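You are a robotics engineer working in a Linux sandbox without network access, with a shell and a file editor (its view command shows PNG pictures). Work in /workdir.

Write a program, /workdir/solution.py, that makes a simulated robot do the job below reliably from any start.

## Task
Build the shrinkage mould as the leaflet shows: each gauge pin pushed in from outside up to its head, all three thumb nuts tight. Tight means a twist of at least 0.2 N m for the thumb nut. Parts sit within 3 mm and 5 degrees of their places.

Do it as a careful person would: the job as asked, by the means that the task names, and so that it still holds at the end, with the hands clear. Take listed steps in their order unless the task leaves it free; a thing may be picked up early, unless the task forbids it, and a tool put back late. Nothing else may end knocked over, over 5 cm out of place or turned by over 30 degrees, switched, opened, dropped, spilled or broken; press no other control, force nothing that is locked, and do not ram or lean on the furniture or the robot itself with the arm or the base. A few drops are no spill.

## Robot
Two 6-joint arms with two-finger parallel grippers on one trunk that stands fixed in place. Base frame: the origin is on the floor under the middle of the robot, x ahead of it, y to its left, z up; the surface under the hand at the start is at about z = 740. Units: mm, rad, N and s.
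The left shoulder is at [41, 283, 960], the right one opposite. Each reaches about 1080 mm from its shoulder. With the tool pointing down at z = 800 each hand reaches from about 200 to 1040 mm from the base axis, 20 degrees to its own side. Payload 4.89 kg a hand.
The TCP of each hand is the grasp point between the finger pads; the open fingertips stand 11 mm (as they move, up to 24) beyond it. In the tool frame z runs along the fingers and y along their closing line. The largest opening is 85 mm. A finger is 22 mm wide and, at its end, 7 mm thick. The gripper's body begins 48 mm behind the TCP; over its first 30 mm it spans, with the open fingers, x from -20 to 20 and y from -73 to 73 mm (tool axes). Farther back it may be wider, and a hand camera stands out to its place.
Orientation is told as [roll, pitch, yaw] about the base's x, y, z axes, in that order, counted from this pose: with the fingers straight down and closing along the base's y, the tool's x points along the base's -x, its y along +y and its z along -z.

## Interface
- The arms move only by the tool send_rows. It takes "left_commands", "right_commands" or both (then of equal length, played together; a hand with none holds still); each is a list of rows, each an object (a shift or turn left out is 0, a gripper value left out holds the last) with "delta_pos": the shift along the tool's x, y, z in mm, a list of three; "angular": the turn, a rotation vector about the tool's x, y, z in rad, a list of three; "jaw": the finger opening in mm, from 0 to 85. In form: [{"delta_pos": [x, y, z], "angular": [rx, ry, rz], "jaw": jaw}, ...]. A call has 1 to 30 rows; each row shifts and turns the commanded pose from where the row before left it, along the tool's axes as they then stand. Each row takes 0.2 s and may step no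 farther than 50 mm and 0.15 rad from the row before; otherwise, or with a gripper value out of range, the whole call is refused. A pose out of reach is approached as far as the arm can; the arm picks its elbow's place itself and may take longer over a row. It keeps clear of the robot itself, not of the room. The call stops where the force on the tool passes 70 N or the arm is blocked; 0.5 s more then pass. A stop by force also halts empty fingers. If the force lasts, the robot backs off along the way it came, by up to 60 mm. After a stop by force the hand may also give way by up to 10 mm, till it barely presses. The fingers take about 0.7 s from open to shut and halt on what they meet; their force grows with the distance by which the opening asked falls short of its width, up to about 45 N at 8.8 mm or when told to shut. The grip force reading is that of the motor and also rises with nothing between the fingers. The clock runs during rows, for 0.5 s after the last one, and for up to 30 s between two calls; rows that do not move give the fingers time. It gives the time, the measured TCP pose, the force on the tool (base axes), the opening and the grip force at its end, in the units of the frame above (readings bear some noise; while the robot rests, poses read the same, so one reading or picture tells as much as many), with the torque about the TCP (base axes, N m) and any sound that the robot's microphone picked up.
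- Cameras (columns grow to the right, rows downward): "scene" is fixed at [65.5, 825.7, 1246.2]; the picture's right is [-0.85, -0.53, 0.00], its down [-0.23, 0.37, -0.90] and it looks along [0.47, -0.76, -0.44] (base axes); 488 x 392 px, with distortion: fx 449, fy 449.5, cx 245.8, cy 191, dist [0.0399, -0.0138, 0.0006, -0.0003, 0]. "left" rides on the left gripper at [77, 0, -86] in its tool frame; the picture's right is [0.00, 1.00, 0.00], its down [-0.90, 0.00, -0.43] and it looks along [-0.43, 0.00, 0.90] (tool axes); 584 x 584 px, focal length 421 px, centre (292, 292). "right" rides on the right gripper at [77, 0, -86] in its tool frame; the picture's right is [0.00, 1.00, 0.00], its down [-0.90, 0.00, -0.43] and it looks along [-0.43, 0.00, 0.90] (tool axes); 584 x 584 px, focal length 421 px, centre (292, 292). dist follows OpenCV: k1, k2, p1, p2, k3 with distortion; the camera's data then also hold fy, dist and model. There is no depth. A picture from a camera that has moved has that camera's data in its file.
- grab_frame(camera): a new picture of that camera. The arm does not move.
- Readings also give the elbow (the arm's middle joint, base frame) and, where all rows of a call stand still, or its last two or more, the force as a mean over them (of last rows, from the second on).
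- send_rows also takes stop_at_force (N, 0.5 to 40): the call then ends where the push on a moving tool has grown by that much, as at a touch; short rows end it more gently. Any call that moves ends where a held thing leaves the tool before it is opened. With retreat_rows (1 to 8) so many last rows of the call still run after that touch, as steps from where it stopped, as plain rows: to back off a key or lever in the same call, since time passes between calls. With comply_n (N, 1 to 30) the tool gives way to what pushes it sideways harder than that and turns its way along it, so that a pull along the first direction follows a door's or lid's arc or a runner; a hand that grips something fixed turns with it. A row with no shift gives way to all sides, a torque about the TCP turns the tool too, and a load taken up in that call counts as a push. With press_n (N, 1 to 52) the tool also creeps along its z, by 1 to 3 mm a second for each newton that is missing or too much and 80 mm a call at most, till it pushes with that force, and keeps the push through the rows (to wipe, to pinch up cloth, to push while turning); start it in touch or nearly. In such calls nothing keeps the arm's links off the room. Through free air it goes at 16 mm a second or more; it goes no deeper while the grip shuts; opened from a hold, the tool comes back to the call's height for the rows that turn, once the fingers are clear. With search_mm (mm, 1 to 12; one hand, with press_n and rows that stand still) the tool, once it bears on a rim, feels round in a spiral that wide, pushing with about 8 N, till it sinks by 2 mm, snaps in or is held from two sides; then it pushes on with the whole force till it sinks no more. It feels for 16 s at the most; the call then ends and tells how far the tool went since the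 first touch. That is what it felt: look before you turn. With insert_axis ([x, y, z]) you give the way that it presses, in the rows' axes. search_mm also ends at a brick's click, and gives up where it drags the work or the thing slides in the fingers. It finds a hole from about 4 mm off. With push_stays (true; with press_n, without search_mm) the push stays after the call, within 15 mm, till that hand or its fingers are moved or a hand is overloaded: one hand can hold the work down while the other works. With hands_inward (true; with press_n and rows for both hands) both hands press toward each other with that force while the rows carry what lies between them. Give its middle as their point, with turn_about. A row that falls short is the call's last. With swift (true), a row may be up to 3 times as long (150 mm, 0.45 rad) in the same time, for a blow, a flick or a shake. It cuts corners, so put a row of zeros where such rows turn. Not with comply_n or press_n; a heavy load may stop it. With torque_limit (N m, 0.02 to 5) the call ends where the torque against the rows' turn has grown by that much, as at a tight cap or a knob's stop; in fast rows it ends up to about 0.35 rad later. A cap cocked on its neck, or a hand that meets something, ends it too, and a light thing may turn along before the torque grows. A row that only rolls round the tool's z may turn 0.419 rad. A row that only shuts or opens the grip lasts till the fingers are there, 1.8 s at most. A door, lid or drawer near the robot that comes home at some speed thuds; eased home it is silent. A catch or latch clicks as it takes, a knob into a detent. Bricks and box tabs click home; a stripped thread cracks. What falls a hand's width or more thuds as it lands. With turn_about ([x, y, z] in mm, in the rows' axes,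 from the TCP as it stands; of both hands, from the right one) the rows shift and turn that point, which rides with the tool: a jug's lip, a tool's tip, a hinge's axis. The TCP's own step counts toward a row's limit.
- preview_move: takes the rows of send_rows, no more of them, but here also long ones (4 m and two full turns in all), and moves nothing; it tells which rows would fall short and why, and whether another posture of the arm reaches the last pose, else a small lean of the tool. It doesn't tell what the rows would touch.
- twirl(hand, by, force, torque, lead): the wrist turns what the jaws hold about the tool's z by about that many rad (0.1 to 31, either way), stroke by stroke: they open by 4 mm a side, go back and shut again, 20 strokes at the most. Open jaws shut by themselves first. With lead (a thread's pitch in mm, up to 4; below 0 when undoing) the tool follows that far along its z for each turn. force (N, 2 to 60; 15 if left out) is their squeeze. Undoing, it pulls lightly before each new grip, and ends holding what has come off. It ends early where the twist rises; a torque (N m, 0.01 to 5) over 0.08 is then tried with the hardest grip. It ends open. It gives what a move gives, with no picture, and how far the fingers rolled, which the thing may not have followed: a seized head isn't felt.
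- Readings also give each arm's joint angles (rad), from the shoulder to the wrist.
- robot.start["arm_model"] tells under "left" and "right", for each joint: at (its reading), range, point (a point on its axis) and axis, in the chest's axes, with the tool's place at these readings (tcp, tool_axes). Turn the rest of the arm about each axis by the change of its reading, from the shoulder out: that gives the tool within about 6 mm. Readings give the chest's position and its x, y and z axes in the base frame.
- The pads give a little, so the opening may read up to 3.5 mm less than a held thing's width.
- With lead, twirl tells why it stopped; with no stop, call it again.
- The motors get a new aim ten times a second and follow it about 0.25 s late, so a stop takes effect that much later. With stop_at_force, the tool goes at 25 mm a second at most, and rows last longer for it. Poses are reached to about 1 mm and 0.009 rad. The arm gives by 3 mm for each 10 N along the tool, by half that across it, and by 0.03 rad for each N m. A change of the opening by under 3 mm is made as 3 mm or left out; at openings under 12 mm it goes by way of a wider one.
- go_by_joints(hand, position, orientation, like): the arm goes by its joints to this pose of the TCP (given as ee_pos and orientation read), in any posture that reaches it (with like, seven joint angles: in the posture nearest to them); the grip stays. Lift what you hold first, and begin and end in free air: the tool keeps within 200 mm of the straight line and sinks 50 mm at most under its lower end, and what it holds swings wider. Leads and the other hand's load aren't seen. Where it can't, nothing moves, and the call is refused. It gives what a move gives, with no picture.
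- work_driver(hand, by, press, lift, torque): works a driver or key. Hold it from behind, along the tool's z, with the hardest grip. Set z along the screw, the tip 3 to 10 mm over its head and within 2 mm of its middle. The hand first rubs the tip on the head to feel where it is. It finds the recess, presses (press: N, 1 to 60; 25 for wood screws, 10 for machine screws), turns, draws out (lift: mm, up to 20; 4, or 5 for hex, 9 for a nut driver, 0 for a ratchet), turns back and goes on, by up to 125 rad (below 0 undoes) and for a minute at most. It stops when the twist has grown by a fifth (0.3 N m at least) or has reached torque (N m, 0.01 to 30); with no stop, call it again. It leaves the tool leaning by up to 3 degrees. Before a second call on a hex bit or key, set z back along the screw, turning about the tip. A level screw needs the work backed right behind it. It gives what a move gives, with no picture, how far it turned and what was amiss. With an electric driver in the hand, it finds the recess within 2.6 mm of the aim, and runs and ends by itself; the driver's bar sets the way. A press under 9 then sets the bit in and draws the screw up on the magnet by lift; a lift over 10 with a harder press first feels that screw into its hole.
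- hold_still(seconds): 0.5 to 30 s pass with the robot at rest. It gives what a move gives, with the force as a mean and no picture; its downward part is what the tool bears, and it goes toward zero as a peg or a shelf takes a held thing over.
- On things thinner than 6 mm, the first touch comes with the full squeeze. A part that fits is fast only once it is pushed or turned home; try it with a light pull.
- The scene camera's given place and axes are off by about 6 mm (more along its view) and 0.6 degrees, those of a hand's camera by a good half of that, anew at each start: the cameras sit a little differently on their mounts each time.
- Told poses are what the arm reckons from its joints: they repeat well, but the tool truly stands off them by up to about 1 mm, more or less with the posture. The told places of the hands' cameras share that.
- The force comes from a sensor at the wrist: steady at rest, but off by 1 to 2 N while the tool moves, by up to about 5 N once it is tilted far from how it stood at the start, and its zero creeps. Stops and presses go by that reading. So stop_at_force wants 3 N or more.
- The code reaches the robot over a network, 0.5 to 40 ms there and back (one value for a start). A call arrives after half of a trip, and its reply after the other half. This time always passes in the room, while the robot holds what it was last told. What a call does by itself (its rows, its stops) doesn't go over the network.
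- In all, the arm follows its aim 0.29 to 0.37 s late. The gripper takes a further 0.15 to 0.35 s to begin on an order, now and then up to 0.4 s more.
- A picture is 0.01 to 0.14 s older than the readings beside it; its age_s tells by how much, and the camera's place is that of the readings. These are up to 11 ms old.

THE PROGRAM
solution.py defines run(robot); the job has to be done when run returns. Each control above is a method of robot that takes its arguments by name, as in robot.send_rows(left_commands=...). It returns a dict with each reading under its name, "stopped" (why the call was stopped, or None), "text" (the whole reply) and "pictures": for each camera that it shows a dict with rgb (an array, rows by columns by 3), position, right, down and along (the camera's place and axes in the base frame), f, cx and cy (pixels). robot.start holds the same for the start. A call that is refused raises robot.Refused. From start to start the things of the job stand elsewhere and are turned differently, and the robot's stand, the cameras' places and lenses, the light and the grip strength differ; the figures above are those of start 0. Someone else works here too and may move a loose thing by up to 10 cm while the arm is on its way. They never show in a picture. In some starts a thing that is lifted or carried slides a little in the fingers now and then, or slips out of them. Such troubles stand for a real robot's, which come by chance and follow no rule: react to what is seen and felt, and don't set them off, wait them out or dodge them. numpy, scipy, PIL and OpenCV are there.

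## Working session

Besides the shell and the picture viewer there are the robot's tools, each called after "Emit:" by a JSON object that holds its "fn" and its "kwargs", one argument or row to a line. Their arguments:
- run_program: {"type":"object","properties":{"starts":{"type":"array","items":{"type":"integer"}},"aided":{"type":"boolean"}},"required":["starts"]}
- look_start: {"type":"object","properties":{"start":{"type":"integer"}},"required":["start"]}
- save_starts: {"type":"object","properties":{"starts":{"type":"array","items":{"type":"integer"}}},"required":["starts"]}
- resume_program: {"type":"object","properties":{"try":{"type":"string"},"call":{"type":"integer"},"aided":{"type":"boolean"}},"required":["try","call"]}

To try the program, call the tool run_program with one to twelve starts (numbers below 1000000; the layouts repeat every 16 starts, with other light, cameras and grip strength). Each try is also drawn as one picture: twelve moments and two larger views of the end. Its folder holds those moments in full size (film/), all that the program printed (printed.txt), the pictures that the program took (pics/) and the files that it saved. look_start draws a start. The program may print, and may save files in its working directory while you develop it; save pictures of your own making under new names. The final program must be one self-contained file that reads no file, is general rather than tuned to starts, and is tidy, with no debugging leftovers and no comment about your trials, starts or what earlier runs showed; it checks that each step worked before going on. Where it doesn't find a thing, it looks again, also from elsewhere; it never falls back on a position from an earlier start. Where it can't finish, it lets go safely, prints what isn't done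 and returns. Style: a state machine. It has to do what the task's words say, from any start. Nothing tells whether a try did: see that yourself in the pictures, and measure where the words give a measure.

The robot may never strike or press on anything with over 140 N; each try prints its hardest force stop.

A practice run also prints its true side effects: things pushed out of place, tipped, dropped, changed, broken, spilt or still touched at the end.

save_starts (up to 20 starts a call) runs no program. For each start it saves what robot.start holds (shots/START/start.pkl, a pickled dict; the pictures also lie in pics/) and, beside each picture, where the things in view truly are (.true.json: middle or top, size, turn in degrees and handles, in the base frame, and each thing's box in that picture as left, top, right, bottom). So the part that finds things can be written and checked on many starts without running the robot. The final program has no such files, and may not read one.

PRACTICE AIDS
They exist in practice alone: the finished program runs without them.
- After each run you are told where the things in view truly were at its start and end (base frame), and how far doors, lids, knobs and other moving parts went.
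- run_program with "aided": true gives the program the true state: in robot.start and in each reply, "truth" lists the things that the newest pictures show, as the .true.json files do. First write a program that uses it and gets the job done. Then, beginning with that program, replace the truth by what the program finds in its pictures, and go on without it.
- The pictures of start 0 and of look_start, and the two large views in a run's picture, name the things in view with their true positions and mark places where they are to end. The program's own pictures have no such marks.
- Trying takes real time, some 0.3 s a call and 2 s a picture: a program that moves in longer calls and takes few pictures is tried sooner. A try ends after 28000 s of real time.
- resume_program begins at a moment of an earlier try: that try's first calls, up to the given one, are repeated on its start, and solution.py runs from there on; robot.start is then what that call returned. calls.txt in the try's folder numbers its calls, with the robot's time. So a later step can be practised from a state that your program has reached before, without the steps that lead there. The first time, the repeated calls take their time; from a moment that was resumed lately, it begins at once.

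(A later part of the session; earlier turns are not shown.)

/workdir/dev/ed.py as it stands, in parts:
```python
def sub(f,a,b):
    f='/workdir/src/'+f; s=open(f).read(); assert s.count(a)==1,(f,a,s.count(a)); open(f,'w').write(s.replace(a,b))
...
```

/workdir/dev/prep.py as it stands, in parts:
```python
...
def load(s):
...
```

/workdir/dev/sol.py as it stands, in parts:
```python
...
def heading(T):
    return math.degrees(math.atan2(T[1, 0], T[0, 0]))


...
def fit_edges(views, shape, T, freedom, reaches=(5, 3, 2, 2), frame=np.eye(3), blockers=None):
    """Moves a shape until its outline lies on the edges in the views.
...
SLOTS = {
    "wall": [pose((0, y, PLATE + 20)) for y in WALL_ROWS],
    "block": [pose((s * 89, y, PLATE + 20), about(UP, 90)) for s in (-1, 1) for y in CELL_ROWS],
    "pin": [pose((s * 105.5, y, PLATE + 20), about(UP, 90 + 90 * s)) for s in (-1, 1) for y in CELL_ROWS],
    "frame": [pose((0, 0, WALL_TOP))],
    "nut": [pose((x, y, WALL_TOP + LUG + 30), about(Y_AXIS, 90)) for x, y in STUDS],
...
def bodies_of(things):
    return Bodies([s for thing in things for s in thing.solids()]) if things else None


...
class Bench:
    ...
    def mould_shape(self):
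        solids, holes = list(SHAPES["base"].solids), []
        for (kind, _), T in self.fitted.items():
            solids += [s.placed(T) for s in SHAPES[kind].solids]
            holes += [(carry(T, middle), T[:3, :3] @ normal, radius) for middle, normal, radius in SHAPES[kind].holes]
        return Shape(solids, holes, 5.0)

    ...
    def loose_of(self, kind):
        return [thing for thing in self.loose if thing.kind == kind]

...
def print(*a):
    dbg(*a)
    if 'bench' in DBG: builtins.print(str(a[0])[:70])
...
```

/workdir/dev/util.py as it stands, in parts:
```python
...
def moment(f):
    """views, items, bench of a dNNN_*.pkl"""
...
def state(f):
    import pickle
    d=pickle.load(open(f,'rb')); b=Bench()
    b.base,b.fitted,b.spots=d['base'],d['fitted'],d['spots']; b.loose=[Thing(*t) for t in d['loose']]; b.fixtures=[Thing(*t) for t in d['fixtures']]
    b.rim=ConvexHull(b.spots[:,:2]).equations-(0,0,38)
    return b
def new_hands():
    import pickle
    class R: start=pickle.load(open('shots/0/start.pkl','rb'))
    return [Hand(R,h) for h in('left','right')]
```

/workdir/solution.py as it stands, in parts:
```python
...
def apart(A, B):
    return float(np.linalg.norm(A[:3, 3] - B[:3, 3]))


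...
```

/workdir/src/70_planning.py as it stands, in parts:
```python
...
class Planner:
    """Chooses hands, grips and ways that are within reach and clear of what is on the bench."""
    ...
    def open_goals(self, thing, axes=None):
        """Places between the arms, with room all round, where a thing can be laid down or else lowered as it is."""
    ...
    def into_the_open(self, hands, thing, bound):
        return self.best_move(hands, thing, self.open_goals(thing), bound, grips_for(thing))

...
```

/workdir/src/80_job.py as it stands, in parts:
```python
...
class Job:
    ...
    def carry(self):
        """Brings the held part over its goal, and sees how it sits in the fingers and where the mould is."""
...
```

View /workdir/view/a.png

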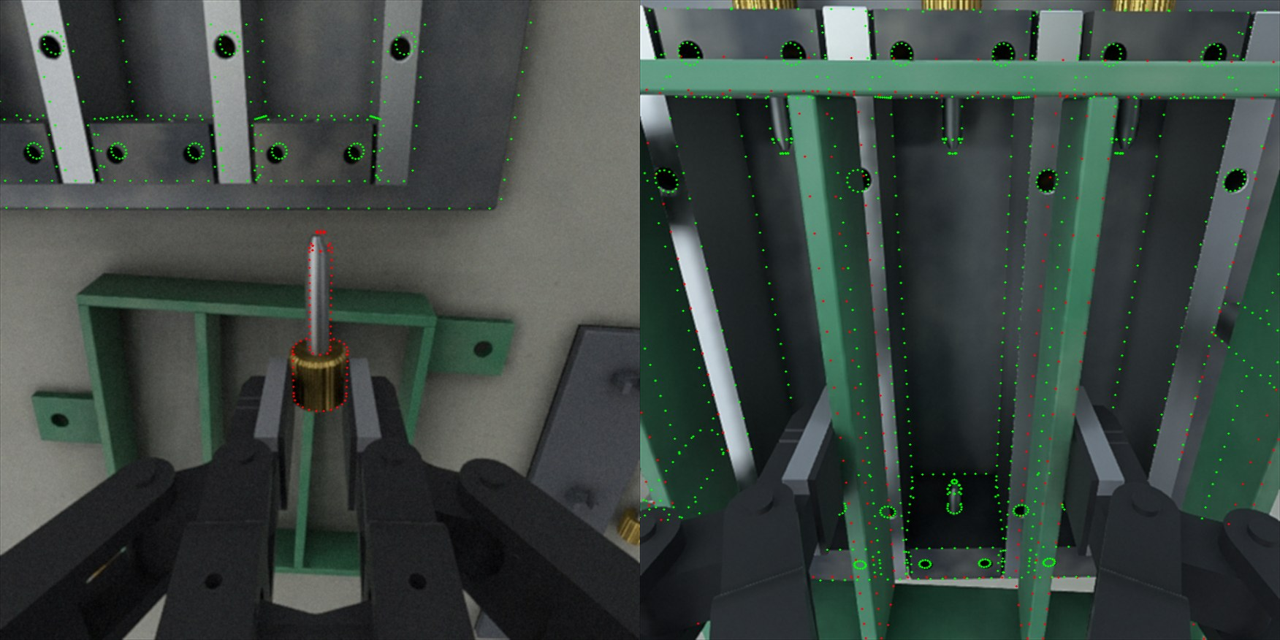

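```bash
cd /workdir && grep -h "^   mould" runs/01[0-8]_*/log.txt | awk '{print $2}' | sort -n | awk '{a[NR]=$1} END {print NR; for(i=1;i<=30;i++) printf "%s ", a[i]; print ""; for(p=0;p<=10;p++) printf "%s ", a[int(p*(NR-1)/10)+1]; print ""}'; cd dev; cat > t47.py <<'E'
from util import *
from builtins import print
views,items,b=moment('../runs/018_start94/d047_carry.pkl')
for reaches in ((4,3,2),(6,4,3,2),(8,5,3,2,2)):
  for fr in ((1,1,.1,0,0,.3),(1,1,1,.2,.2,.3)):
    T,s=fit_edges(views,b.mould_shape(),b.base,fr,reaches,blockers=bodies_of(b.loose+[items[0]]))
    print(reaches,fr,'%.2f'%s,(T-b.base)[:3,3],heading(T)-heading(b.base), carry(T,SLOTS['pin'][5][:3,3])-carry(b.base,SLOTS['pin'][5][:3,3]))
import os; os.chdir('/workdir')
for f in ('runs/018_start94/state_0972.pkl','runs/018_start102/state_0847.pkl'):
    f=glob.glob(f[:-5]+'*')[0]
    b=state(f); hands=new_hands(); fr=b.loose_of('frame')[0]; p=Planner(b,fr); g=p.open_goals(fr)
    print(f,fr.place,len(g),p.into_the_open(hands,fr,np.inf) is not None)
E
python3 t47.py
```

```text
1083
0.29 0.45 0.48 0.48 0.49 0.50 0.50 0.51 0.51 0.51 0.51 0.52 0.52 0.52 0.53 0.53 0.53 0.53 0.53 0.53 0.53 0.53 0.54 0.54 0.54 0.54 0.54 0.54 0.54 0.54 
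0.29 0.59 0.62 0.64 0.66 0.68 0.70 0.71 0.73 0.76 0.90 
(4, 3, 2) (1, 1, 0.1, 0, 0, 0.3) 0.29 [-0.24  0.53 -0.01] -0.45194394792446246 [ 0.57  0.97 -0.01]
(4, 3, 2) (1, 1, 1, 0.2, 0.2, 0.3) 0.41 [ 0.37  0.9  -1.68] -0.24236317207710556 [ 0.9   1.24 -1.81]
(6, 4, 3, 2) (1, 1, 0.1, 0, 0, 0.3) 0.69 [1.35 1.21 0.02] 0.002688340715792492 [1.34 1.21 0.02]
(6, 4, 3, 2) (1, 1, 1, 0.2, 0.2, 0.3) 0.69 [1.31 1.18 0.3 ] -0.007535027052966825 [1.33 1.2  0.27]
(8, 5, 3, 2, 2) (1, 1, 0.1, 0, 0, 0.3) 0.69 [1.35 1.21 0.02] 0.00902506971880257 [1.33 1.2  0.02]
(8, 5, 3, 2, 2) (1, 1, 1, 0.2, 0.2, 0.3) 0.69 [1.32 1.18 0.3 ] -0.004677899417345088 [1.33 1.19 0.28]
runs/018_start94/state_0972.pkl [754.51 348.69 739.5 ] 0 False
runs/018_start102/state_0847.pkl [617.29 248.78 739.5 ] 0 False
```

```bash
cd /workdir && ls src dev && grep -n "def place_base" -A60 src/55_bench.py
```

```text
dev:
ba.py
ba2.py
build.sh
cache
dbg.py
drop.py
drops.py
dropview.py
e1.py
e2.py
e3.py
e4.py
ed.py
ends.py
faults.py
log.sh
lst.py
m1.py
m2.py
m3.py
mont.py
prep.py
replay.py
resume.sh
runpics.py
runs
sol.py
stress.py
t1.py
t2.py
t20.py
t3.py
t4.py
t40.py
t41.py
t42.py
t43.py
t44.py
t45.py
t46.py
t47.py
t5.py
t6.py
t7.py
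tile.py
util.py
x_nut.py
xlib.py

src:
00_head.py
10_geometry.py
20_gripper.py
30_views.py
40_parts.py
50_finding.py
55_bench.py
60_arms.py
70_planning.py
80_job.py
253:    def place_base(self, views, others=(), freedom=(1, 1, 0.1, 0, 0, 0.3)):
254-        """Corrects the base's pose by these views. Tells whether they bear it out."""
255-        blockers = bodies_of(self.loose + list(others))
256-        base, score = fit_edges(views, self.mould_shape(), self.base, freedom, (4, 3, 2), blockers=blockers)
257-        dbg('   mould %.2f' % score, base[:3, 3] - self.base[:3, 3], '%.2f' % (heading(base) - heading(self.base)))  #DBG
258-        if score > 0.35:
259-            self.base = base
260-        return score > 0.35
261-
262-    def take_stock(self, views, area):
263-        """Brings what is known of an area up to date with these views of it."""
264-        for thing in [t for t in self.loose if inside(area, t.place)]:
265-            near = facing(views, thing.T)
266-            if len(near) > 1:
267-                seen = seen_again(thing, near, bodies_of(self.things(thing)))
268-                if seen is None or apart(seen.T, thing.T) > 2 or turned(seen.T, thing.T) > 5:
269-                    self.loose.remove(thing)
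270-                    self.admit([seen] if seen else [], views, area)
271-        self.find_upright_parts(views, area)
272-        self.find_parts_in_slots(views, area)
273-        self.find_fallen_parts(views, area)
```

```bash
cd /workdir && grep -n "def look_at_load" -A70 src/80_job.py; cat dev/build.sh; cat dev/ed.py
```

```text
266:    def look_at_load(self):
267-        """Sees how the held part sits in the fingers. It is not brought to its slot if that is in doubt."""
268-        _, hand, thing, _, goal = self.move
269-        view = hand.look()
270-        if thing.kind in ROUND:
271-            offset, plainness = brass_offset(hand.load, view)
272-            dbg('   brass %.1f %.2f' % (offset, plainness))  #DBG
273-            unsure = abs(offset) > 1.1 or plainness < 0.15
274-        else:
275-            seen = seen_in_hand(hand.load, view, bodies_of(self.bench.mould()))
276-            unsure = seen.score < (0.55 if apart(seen.T, hand.load.T) > 0 else 0.3)
277-            hand.load = seen
278-        dbg_draw('carry', [view], [Thing(hand.load.kind, view.tool @ hand.load.T), self.bench], 1)  #DBG
279-        if unsure and goal.slot:
280-            raise Trouble(f"the {thing.kind} has slid in the fingers")
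281-        return view
282-
283-    def tool_at(self, T):
284-        return T @ inverse(self.move.hand.load.T)
285-
286-    def short_of_goal(self):
287-        """How far the held part still has to go: a pin along itself, anything else downward."""
288-        _, hand, thing, _, goal = self.move
289-        rest = (goal.T - hand.pose @ hand.load.T)[:3, 3]
290-        dbg('   rest', rest, hand.force)  #DBG
291-        return rest @ (goal.T[:3, 0] if thing.kind == "pin" and goal.slot else -UP)
292-
293-    def is_home(self):
294-        """Whether the held part is all the way in. If it seems not, it may just have slid in the fingers."""
295-        if self.move.thing.kind == "pin":
296-            return self.short_of_goal() < 1.8
297-        if self.short_of_goal() > 2.2:
298-            self.look_at_load()
299-        return self.short_of_goal() < 2.5
300-
301-    def lower(self, free, force, beyond=2.5):
302-        """Brings the held part down to its goal, feeling its way over the last part."""
303-        hand, tool = self.move.hand, self.tool_at(self.move.goal.T)
304-        hand.move([shifted(tool, (hand.aim - tool)[2, 3] * UP)], hand.pace)
305-        if not hand.feel(shifted(tool, (free + 6) * UP), 8, 5):
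306-            hand.feel(shifted(tool, -beyond * UP), force, 2)
307-
308-    def let_go(self, hand):
309-        hand.release(RELEASE_SLACK)
310-        hand.move([shifted(hand.aim, 8 * UP), self.hover(hand, shifted(hand.aim, 8 * UP))], 25)
311-
312-    def put_down(self):
313-        """Sets the held part on the bench. Where it may not lie as planned, it is looked for and the spot given up."""
314-        _, hand, thing, grip, goal = self.move
315-        self.lower(8 if grip.style == SOUND else 36, 4, 15 if grip.style == ROUGH else 2.5)
316-        if self.short_of_goal() > 4 or grip.style == ROUGH:
317-            self.trouble_spot = goal.T[:3, 3]
318-            self.bench.give_up_spot(self.trouble_spot)
319-        else:
320-            self.bench.loose.append(Thing(thing.kind, goal.T))
321-        self.let_go(hand)
322-        self.setbacks += 1
323-        return self.choose if self.trouble_spot is None else self.search
324-
325-    def hand_over(self):
326-        """The other hand takes the held wall across its thickness, so that it can stand it up."""
327-        giver, planner = self.move.hand, Planner(self.bench)
328-        hand = self.other(giver)
329-        grip, wall = planner.taking_over(hand, giver), Thing("wall", giver.pose @ giver.load.T)
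330-        back = pose((0, 0, -75))
331-        self.travel(hand, wall.T @ inverse(grip.held) @ back, grip.opening)
332-        view = hand.look()
333-        fingers = Bodies([solid.placed(giver.pose) for solid in finger_solids(40) + HAND_SOLIDS])
334-        T, score = fit_edges([view], wall.shape, wall.T, (1, 1, 1, 1, 1, 1), (5, 3, 2), blockers=fingers)
335-        dbg('   handed %.2f' % score, (T - wall.T)[:3, 3], turned(T, wall.T)); dbg_draw('over', [view], [Thing('wall', T)], 1)  #DBG
336-        tool = T @ inverse(grip.held)
#!/bin/bash
# build.sh [extra files]: src + dev/dbg.py -> solution.py and dev/sol.py;  build.sh final: strips #DBG lines
cd /workdir
if [ "$1" = final ]; then cat src/*.py | grep -v '#DBG$' > solution.py; else cat src/*.py dev/dbg.py > dev/sol.py; cat dev/sol.py "$@" > solution.py; fi
python3 -c "import ast;ast.parse(open('/workdir/solution.py').read())"
def sub(f,a,b):
    f='/workdir/src/'+f; s=open(f).read(); assert s.count(a)==1,(f,a,s.count(a)); open(f,'w').write(s.replace(a,b))
def between(f,a,z,b):
    f='/workdir/src/'+f; s=open(f).read(); assert s.count(a)==1,(f,a,s.count(a)); i=s.index(a); j=s.index(z,i); open(f,'w').write(s[:i]+b+s[j:])
```

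```bash
cd /workdir && cp -r src src_bak7 && python3 - <<'E'
import sys
sys.path.insert(0,'dev')
from ed import *
sub('55_bench.py',"self.base, freedom, (4, 3, 2), blockers","self.base, freedom, (6, 4, 3, 2), blockers")
sub('80_job.py',"0.55 if apart(seen.T, hand.load.T) > 0 else 0.3","0.55 if apart(seen.T, hand.load.T) > 3 else 0.3")
E
grep -n "def seen_in_hand" -A32 src/*.py; grep -n "place_base" src/*.py; dev/build.sh final; wc -l solution.py; awk 'length>120' solution.py; grep -n -i dbg solution.py
```

```text
src/55_bench.py:33:def seen_in_hand(load, view, blockers):
src/55_bench.py-34-    """A held wall, block or frame as a view shows it, told in the tool's frame. It may have slid or turned."""
src/55_bench.py-35-    def fit(x, z, pitch):
src/55_bench.py-36-        start = view.tool @ nudged(load.T, np.array([x, 0, z, 0, pitch, 0]), np.eye(3))
src/55_bench.py-37-        freedom = (1, 0.3, 1, 0.3, 1.5, 0.3)
src/55_bench.py-38-        T, score = fit_edges([view], load.shape, start, freedom, (4, 3, 2, 2), view.tool[:3, :3], blockers)
src/55_bench.py-39-        return Thing(load.kind, inverse(view.tool) @ T, score)
src/55_bench.py-40-
src/55_bench.py-41-    def merit(seen):
src/55_bench.py-42-        return seen.score - 0.004 * (apart(seen.T, load.T) + turned(seen.T, load.T) / 2)
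src/55_bench.py-43-
src/55_bench.py-44-    down = -view.tool[2, [0, 2]]
src/55_bench.py-45-    best = max((fit(*(slide * down), 0) for slide in np.arange(0, 27, 2.4)), key=merit)
src/55_bench.py-46-    if best.score < 0.57 or turned(best.T, load.T) > 4:
src/55_bench.py-47-        starts = itertools.product(range(-9, 10, 3), range(-6, 25, 3), range(-16, 17, 8))
src/55_bench.py-48-        best = max([best] + [fit(*start) for start in starts], key=merit)
src/55_bench.py-49-    dbg('   in hand %.2f' % best.score, (best.T - load.T)[:3, 3], np.degrees(turn_of(best.T[:3, :3] @ load.T[:3, :3].T)))  #DBG
src/55_bench.py-50-    moved = apart(best.T, load.T) > 1.2 or turned(best.T, load.T) > 2.5
src/55_bench.py-51-    return best if moved else Thing(load.kind, load.T, best.score)
src/55_bench.py-52-
src/55_bench.py-53-
src/55_bench.py-54-def brass_offset(load, view):
src/55_bench.py-55-    """How far along the tool's x a held round part's brass shows from where it is thought to be, and how plainly."""
src/55_bench.py-56-    T, way = view.tool @ load.T, view.tool[:3, 0]
src/55_bench.py-57-    p, t, inner, look = load.shape.outline(carry(inverse(T), view.eye))
src/55_bench.py-58-    p, t, inner = carry(T, p), t @ T[:3, :3].T, carry(T, inner)
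src/55_bench.py-59-    out = across(view, p, t)
src/55_bench.py-60-    out *= np.sign((out * (p - inner)).sum(1, keepdims=True))
src/55_bench.py-61-    shown = (look == LOOKS.index("brass")) & ~view.fingers.hide(view.eye, p, 0.3, 0.995)
src/55_bench.py-62-    weights = shown[:, None] * np.maximum((out @ way)[:, None] * (1, -1), 0) ** 2
src/55_bench.py-63-    shifts = np.arange(-9, 9.01, 0.1)
src/55_bench.py-64-    within, without = (sample(view.brass, view.project(p + shifts[:, None, None] * way + e * out)) for e in (-0.6, 0.6))
src/55_bench.py-65-    at_both_ends = np.clip(within - without, -0.4, 0.4) @ weights / (weights.sum(0) + 1e-9)
src/55_bench.py:253:    def place_base(self, views, others=(), freedom=(1, 1, 0.1, 0, 0, 0.3)):
src/80_job.py:258:        if not self.bench.place_base([view], [Thing(thing.kind, view.tool @ hand.load.T)]):
src/80_job.py:496:        self.bench.place_base(views)
2506 solution.py
```

```bash
cd /workdir && cat src/80_job.py | grep -v '#DBG$' | sed -n 1,420p
```

```text
# --------------------------------------------------------------------------- the job

SURVEY_LEVEL = 1045.0
SURVEY = ((470, 340, 10), (470, 110, 10), (640, 200, 8), (780, 25, 0), (830, 150, 0), (850, 330, 0), (850, 520, 0),
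          (670, 540, 8), (450, 540, 10))
LOOKOUTS = ((0, 25, 0), (0, 15, 25), (0, 15, -25), (40, -10, 0), (70, 25, 0), (-40, -10, 0), (-70, 25, 0),
            (0, -5, 0), (0, -25, 0), (60, -25, 0), (-60, -25, 0), (0, -15, 20), (0, -15, -20))
PARKING = (400, 660, 1060)
MOST_SETBACKS, MOST_REVIEWS, MOST_TURNS, MOST_SECONDS, SEARCH_REACH = 20, 4, 15, 9000, 210


def aimed_at(place, distance, yaw, pitch, roll):
    """The tool's pose that has a place in the clear upper middle of its camera's picture."""
    T = tool_pose((0, 0, 0), yaw, pitch, roll)
    return shifted(T, place - carry(T @ CAMERA_IN_TOOL, (0, -0.13 * distance, distance)))


class Job:
    """The state machine. Each state is a method that does one step, checks it, and gives the next state."""

    def __init__(self, robot):
        self.hands = [Hand(robot, side) for side in ("left", "right")]
        self.failures = (Trouble, robot.Refused, ArithmeticError, LookupError, ValueError)
        self.bench, self.move, self.busy, self.parked = Bench(), None, self.hands[0], set()
        self.setbacks, self.reviews, self.trouble_spot = 0, 0, None
        self.blocked = []  # places where a pin could not be brought down

    def run(self):
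        state = self.survey
        while state:
            try:
                state = state()
            except self.failures as trouble:
                print(f"{state.__name__}: {trouble}")
                self.setbacks += 1
                if self.trouble_spot is None:
                    self.trouble_spot = np.r_[self.busy.pose[:2, 3], BENCH]
                state = self.recover
            if state and (self.setbacks >= MOST_SETBACKS or self.busy.clock > MOST_SECONDS):
                state = self.finish

    # ----- moving and looking

    def park(self, hand):
        poses = Planner(self.bench).route(hand, tool_pose(PARKING * hand.arm.flip), OPEN)
        if poses is None:
            raise Trouble(f"the {hand.side} hand has no clear way out")
        hand.move(poses, jaw=OPEN)
        self.parked.add(hand)

    def other(self, hand):
        return self.hands[hand is self.hands[0]]

    def travel(self, hand, T, jaw=None):
        """Takes a hand to a pose over the top of everything, with the other hand out of the way."""
        if self.other(hand) not in self.parked and self.other(hand).load is None:
            self.park(self.other(hand))
        self.busy = hand
        self.parked.discard(hand)
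        poses = Planner(self.bench).route(hand, T, jaw)
        if poses is None:
            raise Trouble(f"the {hand.side} hand has no clear way")
        hand.move(poses, hand.pace, jaw)

    def hover(self, hand, T):
        return hovering(T, hand.outline(), self.bench.ceiling())

    def views_of(self, hand, place, count, distances):
        """Views of a place from several sides. Each setback starts them from another side."""
        views, planner, first = [], Planner(self.bench), 2 * (self.setbacks // 2) % len(LOOKOUTS)
        for angles in LOOKOUTS[first:] + LOOKOUTS[:first]:
            for T in (aimed_at(place, distance, *angles) for distance in distances):
                if len(views) < count and planner.gap(hand, T, hand.outline(OPEN), 25) >= 25 and planner.route(hand, T):
                    self.travel(hand, T, OPEN)
                    views.append(hand.look())
                    break
        return views

    def look_twice(self, hand, hover):
        """A view from beside a hovering pose, and one from that pose itself."""
        planner, views = Planner(self.bench), []
        beside = [shifted(hover, about(UP, heading(hover)) @ (x, y, 10)) for x in (-35, 20) for y in (-65, 65)]
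        beside = sorted(beside[:2], key=lambda T: apart(T, hand.aim)) + beside[2:]
        clear = (T for T in beside if planner.gap(hand, T, hand.outline(OPEN), 9) >= 9 and planner.route(hand, T))
        for T in (next(clear, shifted(hover, 25 * UP)), hover):
            self.travel(hand, T, OPEN)
            views.append(hand.look())
        return views

    def nearest_hand(self, place):
        return self.busy if abs(place[1]) < 150 else self.hands[0 if place[1] > 0 else 1]

    # ----- getting to know the bench

    def survey(self):
        """Looks over the whole bench."""
        pictures, new = {hand: [] for hand in self.hands}, self.bench.spots is None
        offset = 25.0 * (self.setbacks % 3) * np.array([-1, 1, -1])
        for hand in self.hands:
            for x, y, pitch in SURVEY:
                T = tool_pose((offset + (x, y, SURVEY_LEVEL)) * hand.arm.flip, 0, pitch)
                if Planner(self.bench).route(hand, T):
                    self.travel(hand, T, OPEN)
                    pictures[hand].append(hand.picture())
        if new:
            self.get_bearings(pictures)
        views = [View(picture, hand.camera, OPEN) for hand in self.hands for picture in pictures[hand]]
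        if new:
            self.bench.fixtures = find_leaflet(views) or self.bench.fixtures
            self.bench.find_upright_parts(views, BENCH_AREA)
            self.bench.find_fixtures(views)
            self.bench.find_fallen_parts(views, BENCH_AREA)
        else:
            self.bench.take_stock(views, BENCH_AREA)
            self.setbacks += 3 * (self.bench.next_kind() in self.bench.missing_kinds())
        return self.choose

    def get_bearings(self, pictures):
        """Finds the base, and learns from its dowels how each camera sits and how the arms differ."""
        views, found = {}, []
        for hand in self.hands:
            hand.camera.balance([picture["rgb"] for picture in pictures[hand]])
            views[hand] = [View(picture, hand.camera, OPEN) for picture in pictures[hand]]
        everything = sum(views.values(), [])
        base, self.bench.fixtures = find_dowel_pattern(everything), find_leaflet(everything)
        if base is None or not self.bench.fixtures:
            raise Trouble("the base or the leaflet is not to be seen")
        for hand in reversed(self.hands):
            close = self.views_of(hand, base[:3, 3], 6, (260, 320, 380))
            seen = calibrate(hand.camera, views[hand] + close, base)
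            if seen is None:
                raise Trouble(f"the {hand.side} camera could not be calibrated")
            found.append(stud_side(close, seen))
        if turned(*found) > 3 or apart(*found) > 8:
            raise Trouble("the cameras don't agree about the base")
        self.bench.base = pose(np.r_[np.mean([T[:2, 3] for T in found], axis=0), BENCH], found[0][:3, :3])
        for hand, T in zip(reversed(self.hands), found):
            hand.allow_for(self.bench.base[:3, 3] - T[:3, 3])

    # ----- taking a part

    def choose(self):
        """Picks the next part in the leaflet's order, strays on the base first."""
        kind, self.trouble_spot = self.bench.next_kind(), None
        if kind is None:
            return self.review
        things = self.bench.loose_of(kind)
        strays = [thing for thing in things if self.bench.lies_on_base(thing)]
        self.move = plan_clearing(self.bench, self.hands, self.blocked) or plan_move(self.bench, self.hands, strays)
        if self.move is None or self.move.grip.style == PUSH:
            self.move = plan_room(self.bench, self.hands, strays) or self.move
        self.move = self.move or plan_move(self.bench, self.hands, things)
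        if self.move is None or self.move.grip.style in (ROUGH, PUSH) and not self.move.goal.slot:
            self.move = plan_clearing(self.bench, self.hands, [thing.place for thing in things]) or self.move
        if self.move is None:
            self.trouble_spot = self.bench.base[:3, 3]
            if things:
                self.trouble_spot = self.bench.forget(things[self.setbacks % len(things)])
            raise Trouble(f"no {kind} can be taken")
        return self.inspect

    def inspect(self):
        """Looks closely at the chosen part, and plans the move anew from where it truly is."""
        _, hand, thing, grip, goal = self.move
        views = self.look_twice(hand, self.hover(hand, thing.T @ inverse(grip.held)))
        blockers = bodies_of(self.bench.things(thing))
        seen = seen_again(thing, views, blockers, (7, 5, 3, 2, 2))
        if seen is None or refit(seen, views[-1:], blockers, (2,)).score < 0.7 * seen.score:
            self.trouble_spot = self.bench.forget(thing)
            raise Trouble(f"the {thing.kind} is not where it was")
        thing.T = self.bench.likeliest_pose(seen, thing)
        same = Planner(self.bench, thing).into_slot([hand], thing, np.inf) if goal.slot else None
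        self.move = same or plan_move(self.bench, self.hands, [thing])
        if self.move is None:
            raise Trouble(f"the {thing.kind} can't be taken")
        if self.move.hand is not hand:
            self.setbacks += 1
            return self.inspect
        return self.push if self.move.grip.style == PUSH else self.pick

    def reach_down(self):
        """Brings the fingers round or beside the chosen part, feeling their way over the last stretch."""
        _, hand, thing, grip, _ = self.move
        tool = thing.T @ inverse(grip.held)
        self.bench.failed.append(tool)
        self.travel(hand, self.hover(hand, before(tool)), grip.opening)
        hand.move([before(tool)])
        if not hand.feel(shifted(tool, 5 * way_in(tool)), 6, 5):
            hand.feel(tool, 5, 2.5)
        if apart(hand.aim, tool) > 2:
            hand.move([before(tool)], 15)
            raise Trouble(f"the fingers met something on their way to the {thing.kind}")

    def pick(self):
        _, hand, thing, grip, goal = self.move
        self.reach_down()
        self.bench.forget(thing)
        hand.take(thing, grip)
        if thing.kind in ROUND and grip.style != ROUGH and thing.T[2, 0] < 0.9:
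            view = hand.look()
            offset, plainness = brass_offset(hand.load, view)
            if abs(offset) > 3.5 or plainness < (0.15 if grip.style == SOUND else 0.03):
                hand.release(RELEASE_SLACK)
                raise Trouble(f"the {thing.kind} is not between the fingers as it should be")
            hand.load.T = shifted(hand.load.T, offset * X_AXIS)
        self.bench.failed.pop()
        if goal.slot and self.bench.started_slot(thing):
            return self.tighten
        hand.move([shifted(hand.aim, rise * UP) for rise in (3, 10, 20)], 15)
        return self.carry

    def push(self):
        """Pushes a pin home, or a part that can't be taken aside, with the shut fingers."""
        _, hand, thing, grip, goal = self.move
        self.reach_down()
        start, way = hand.aim, goal.T[:3, 0] if goal.slot else unit(goal.T[:3, 3] - thing.place)
        hand.feel(shifted(start, way * (apart(thing.T, goal.T) + PUSH_GAP + 3)), 12, 2 if goal.slot else 5)
        self.bench.forget(thing)
        self.trouble_spot = thing.place + (hand.aim - start)[:3, 3]
        hand.move([shifted(hand.aim, -PUSH_GAP * way)])
        self.let_go(hand)
        self.setbacks += 1
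        return self.check if goal.slot else self.search

    # ----- bringing it to its place

    def carry(self):
        """Brings the held part over its goal, and sees how it sits in the fingers and where the mould is."""
        _, hand, thing, grip, goal = self.move
        tool, low = self.tool_at(entry_of(thing.kind, goal)), thing.kind in SMALL and not goal.slot
        self.travel(hand, shifted(tool, 42 * UP) if low else self.hover(hand, tool))
        if grip.style == ROUGH:
            return self.put_down
        view = self.look_at_load()
        if goal.in_air:
            return self.hand_over
        if not goal.slot:
            return self.put_down
        in_base = inverse(self.bench.base) @ goal.T
        if not self.bench.place_base([view], [Thing(thing.kind, view.tool @ hand.load.T)]):
            raise Trouble("the mould is not where it was")
        goal, grip = goal._replace(T=self.bench.base @ in_base), grip._replace(held=hand.load.T)
        self.move = self.move._replace(goal=goal)
        if thing.kind not in ROUND and Planner(self.bench).putting(hand, thing, grip, goal) is None:
            raise Trouble(f"the {thing.kind} can't be set in as it now sits in the fingers")
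        return {"pin": self.start_pin, "nut": self.start_nut}.get(thing.kind, self.seat)

    def look_at_load(self):
        """Sees how the held part sits in the fingers. It is not brought to its slot if that is in doubt."""
        _, hand, thing, _, goal = self.move
        view = hand.look()
        if thing.kind in ROUND:
            offset, plainness = brass_offset(hand.load, view)
            unsure = abs(offset) > 1.1 or plainness < 0.15
        else:
            seen = seen_in_hand(hand.load, view, bodies_of(self.bench.mould()))
            unsure = seen.score < (0.55 if apart(seen.T, hand.load.T) > 3 else 0.3)
            hand.load = seen
        if unsure and goal.slot:
            raise Trouble(f"the {thing.kind} has slid in the fingers")
        return view

    def tool_at(self, T):
        return T @ inverse(self.move.hand.load.T)

    def short_of_goal(self):
        """How far the held part still has to go: a pin along itself, anything else downward."""
        _, hand, thing, _, goal = self.move
        rest = (goal.T - hand.pose @ hand.load.T)[:3, 3]
        return rest @ (goal.T[:3, 0] if thing.kind == "pin" and goal.slot else -UP)

    def is_home(self):
        """Whether the held part is all the way in. If it seems not, it may just have slid in the fingers."""
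        if self.move.thing.kind == "pin":
            return self.short_of_goal() < 1.8
        if self.short_of_goal() > 2.2:
            self.look_at_load()
        return self.short_of_goal() < 2.5

    def lower(self, free, force, beyond=2.5):
        """Brings the held part down to its goal, feeling its way over the last part."""
        hand, tool = self.move.hand, self.tool_at(self.move.goal.T)
        hand.move([shifted(tool, (hand.aim - tool)[2, 3] * UP)], hand.pace)
        if not hand.feel(shifted(tool, (free + 6) * UP), 8, 5):
            hand.feel(shifted(tool, -beyond * UP), force, 2)

    def let_go(self, hand):
        hand.release(RELEASE_SLACK)
        hand.move([shifted(hand.aim, 8 * UP), self.hover(hand, shifted(hand.aim, 8 * UP))], 25)

    def put_down(self):
        """Sets the held part on the bench. Where it may not lie as planned, it is looked for and the spot given up."""
        _, hand, thing, grip, goal = self.move
        self.lower(8 if grip.style == SOUND else 36, 4, 15 if grip.style == ROUGH else 2.5)
        if self.short_of_goal() > 4 or grip.style == ROUGH:
            self.trouble_spot = goal.T[:3, 3]
            self.bench.give_up_spot(self.trouble_spot)
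        else:
            self.bench.loose.append(Thing(thing.kind, goal.T))
        self.let_go(hand)
        self.setbacks += 1
        return self.choose if self.trouble_spot is None else self.search

    def hand_over(self):
        """The other hand takes the held wall across its thickness, so that it can stand it up."""
        giver, planner = self.move.hand, Planner(self.bench)
        hand = self.other(giver)
        grip, wall = planner.taking_over(hand, giver), Thing("wall", giver.pose @ giver.load.T)
        back = pose((0, 0, -75))
        self.travel(hand, wall.T @ inverse(grip.held) @ back, grip.opening)
        view = hand.look()
        fingers = Bodies([solid.placed(giver.pose) for solid in finger_solids(40) + HAND_SOLIDS])
        T, score = fit_edges([view], wall.shape, wall.T, (1, 1, 1, 1, 1, 1), (5, 3, 2), blockers=fingers)
        tool = T @ inverse(grip.held)
        if score < 0.3:
            raise Trouble("the wall is not seen in the other hand")
        try:
            hand.move([tool @ back, tool @ pose((0, 0, -35))], 15)
            if hand.feel(tool, 5, 5):
                raise Trouble("the fingers met the wall")
            hand.take(Thing("wall", T), grip)
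        except Trouble:
            hand.move([tool @ back], 15)
            raise
        giver.release(20)
        giver.move([giver.aim @ back], 15)
        self.park(giver)
        self.move = planner.onward(self.hands, hand, grip, slots=True)
        if self.move is None:
            raise Trouble("there is no place for the wall")
        return self.carry

    def seat(self):
        """Sets a wall or a block on its dowels, or the frame on its studs."""
        _, hand, thing, _, _ = self.move
        self.lower(ENTRY[thing.kind], 12)
        if not self.is_home():
            hand.press(15, search_mm=3)
            if not self.is_home():
                raise Trouble(f"the {thing.kind} does not go down")
        self.let_go(hand)
        return self.check

    def start_pin(self):
        """Brings the held pin down in front of its hole."""
        _, hand, _, _, goal = self.move
        tool = self.tool_at(entry_of("pin", goal))
        hand.move([self.hover(hand, tool), shifted(tool, 25 * UP)], 25)
        if hand.feel(tool, 6, 5):
            self.blocked.append(entry_of("pin", goal)[:3, 3])
            raise Trouble("something is in the way of the pin")
        self.look_at_load()
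        return self.push_home

    def push_home(self):
        _, hand, _, _, goal = self.move
        way = goal.T[:3, 0]
        hand.feel(shifted(hand.aim, way * (self.short_of_goal() + 3)), 12, 2)
        if not self.is_home():
            hand.press(14, search_mm=3, insert_axis=(way @ hand.aim[:3, :3]).tolist())
            if not self.is_home():
                hand.move([shifted(hand.aim, -way * max(ENTRY["pin"] + 6 - self.short_of_goal(), 0))], 5)
                raise Trouble("the pin does not go in")
        self.let_go(hand)
        return self.check

    def start_nut(self):
        """Sets the held nut on its stud. If the tool has to lean for that, the nut is taken afresh to be turned."""
        hand = self.move.hand
        self.lower(ENTRY["nut"], 4)
        if not 2 < self.short_of_goal() < ENTRY["nut"] + 6:
            raise Trouble("the nut does not sit on its stud")
        if angle_between(hand.aim[:3, 2], -UP) < 5:
            return self.tighten
        self.bench.loose.append(Thing("nut", hand.pose @ hand.load.T))
        self.let_go(hand)
        return self.choose

    def thread(self, T, step):
        """The poses in which the hand can follow the nut's thread from T on, in steps of so many degrees."""
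        hand, stud, planner = self.move.hand, self.move.goal.T[:3, 3], Planner(self.bench)
        points, angles = gripper_skin(round(NUT_WIDTH + RELEASE_SLACK + 4)), step * np.arange(1, 2 * MOST_ROWS)
        poses = (pose(stud + UP * NUT_PITCH * a / 360, about(UP, a)) @ pose(-stud) @ T for a in angles)
        return [T, *itertools.takewhile(lambda P: hand.arm.reaches(P) and planner.gap(hand, P, points, 1) > 0, poses)]

    def tighten(self):
        """Runs the nut down stroke by stroke until it bears, then draws it tight with the hardest grip.
        Where the fingers slip short of the twist asked, the next proof is tried. Each asks for more than is needed."""
        hand, proofs, turns = self.move.hand, list(NUT_PROOFS), 0.0
        rise = BENCH + FRAME_TOP + 3.0 - carry(hand.aim, gripper_skin(round(NUT_WIDTH)))[:, 2].min()
        arc = self.thread(self.thread(shifted(hand.aim, rise * UP), 8)[-1], -8)
        hand.load, stroke = None, self.thread(hand.aim, -8)
        while turns < MOST_TURNS and proofs:
            turns += max(8 * len(stroke), 60) / 360
            if hand.turn_nut(stroke, NUT_WIDTH - 5, NUT_BEARS):
                step, twist = proofs.pop(0)
                self.wind_back(arc)
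                if hand.turn_nut(self.thread(arc[0], -step)[:120 // step], 0, twist):
                    self.let_go(hand)
                    return self.check
            else:
                proofs = list(NUT_PROOFS)
            stroke = self.wind_back(arc)
        raise Trouble("the nut does not get tight")

    def wind_back(self, arc):
        """Takes the open fingers back round the nut to the start of an arc. Gives that arc."""
        hand = self.move.hand
        hand.move(arc[int(np.argmin([turned(T, hand.aim) for T in arc]))::-1])
        if apart(hand.aim, arc[0]) > 1.2:
            hand.move(arc[:1])
        return arc

    def seen_at(self, slot, views):
        """The part in a slot, or nearly in. Where these views don't show it right in, further ones are taken."""
        T = self.bench.slot_pose(slot)
        seen = self.bench.seen_at_slot(slot, views)
        if not self.bench.is_right_in(seen, slot):
```

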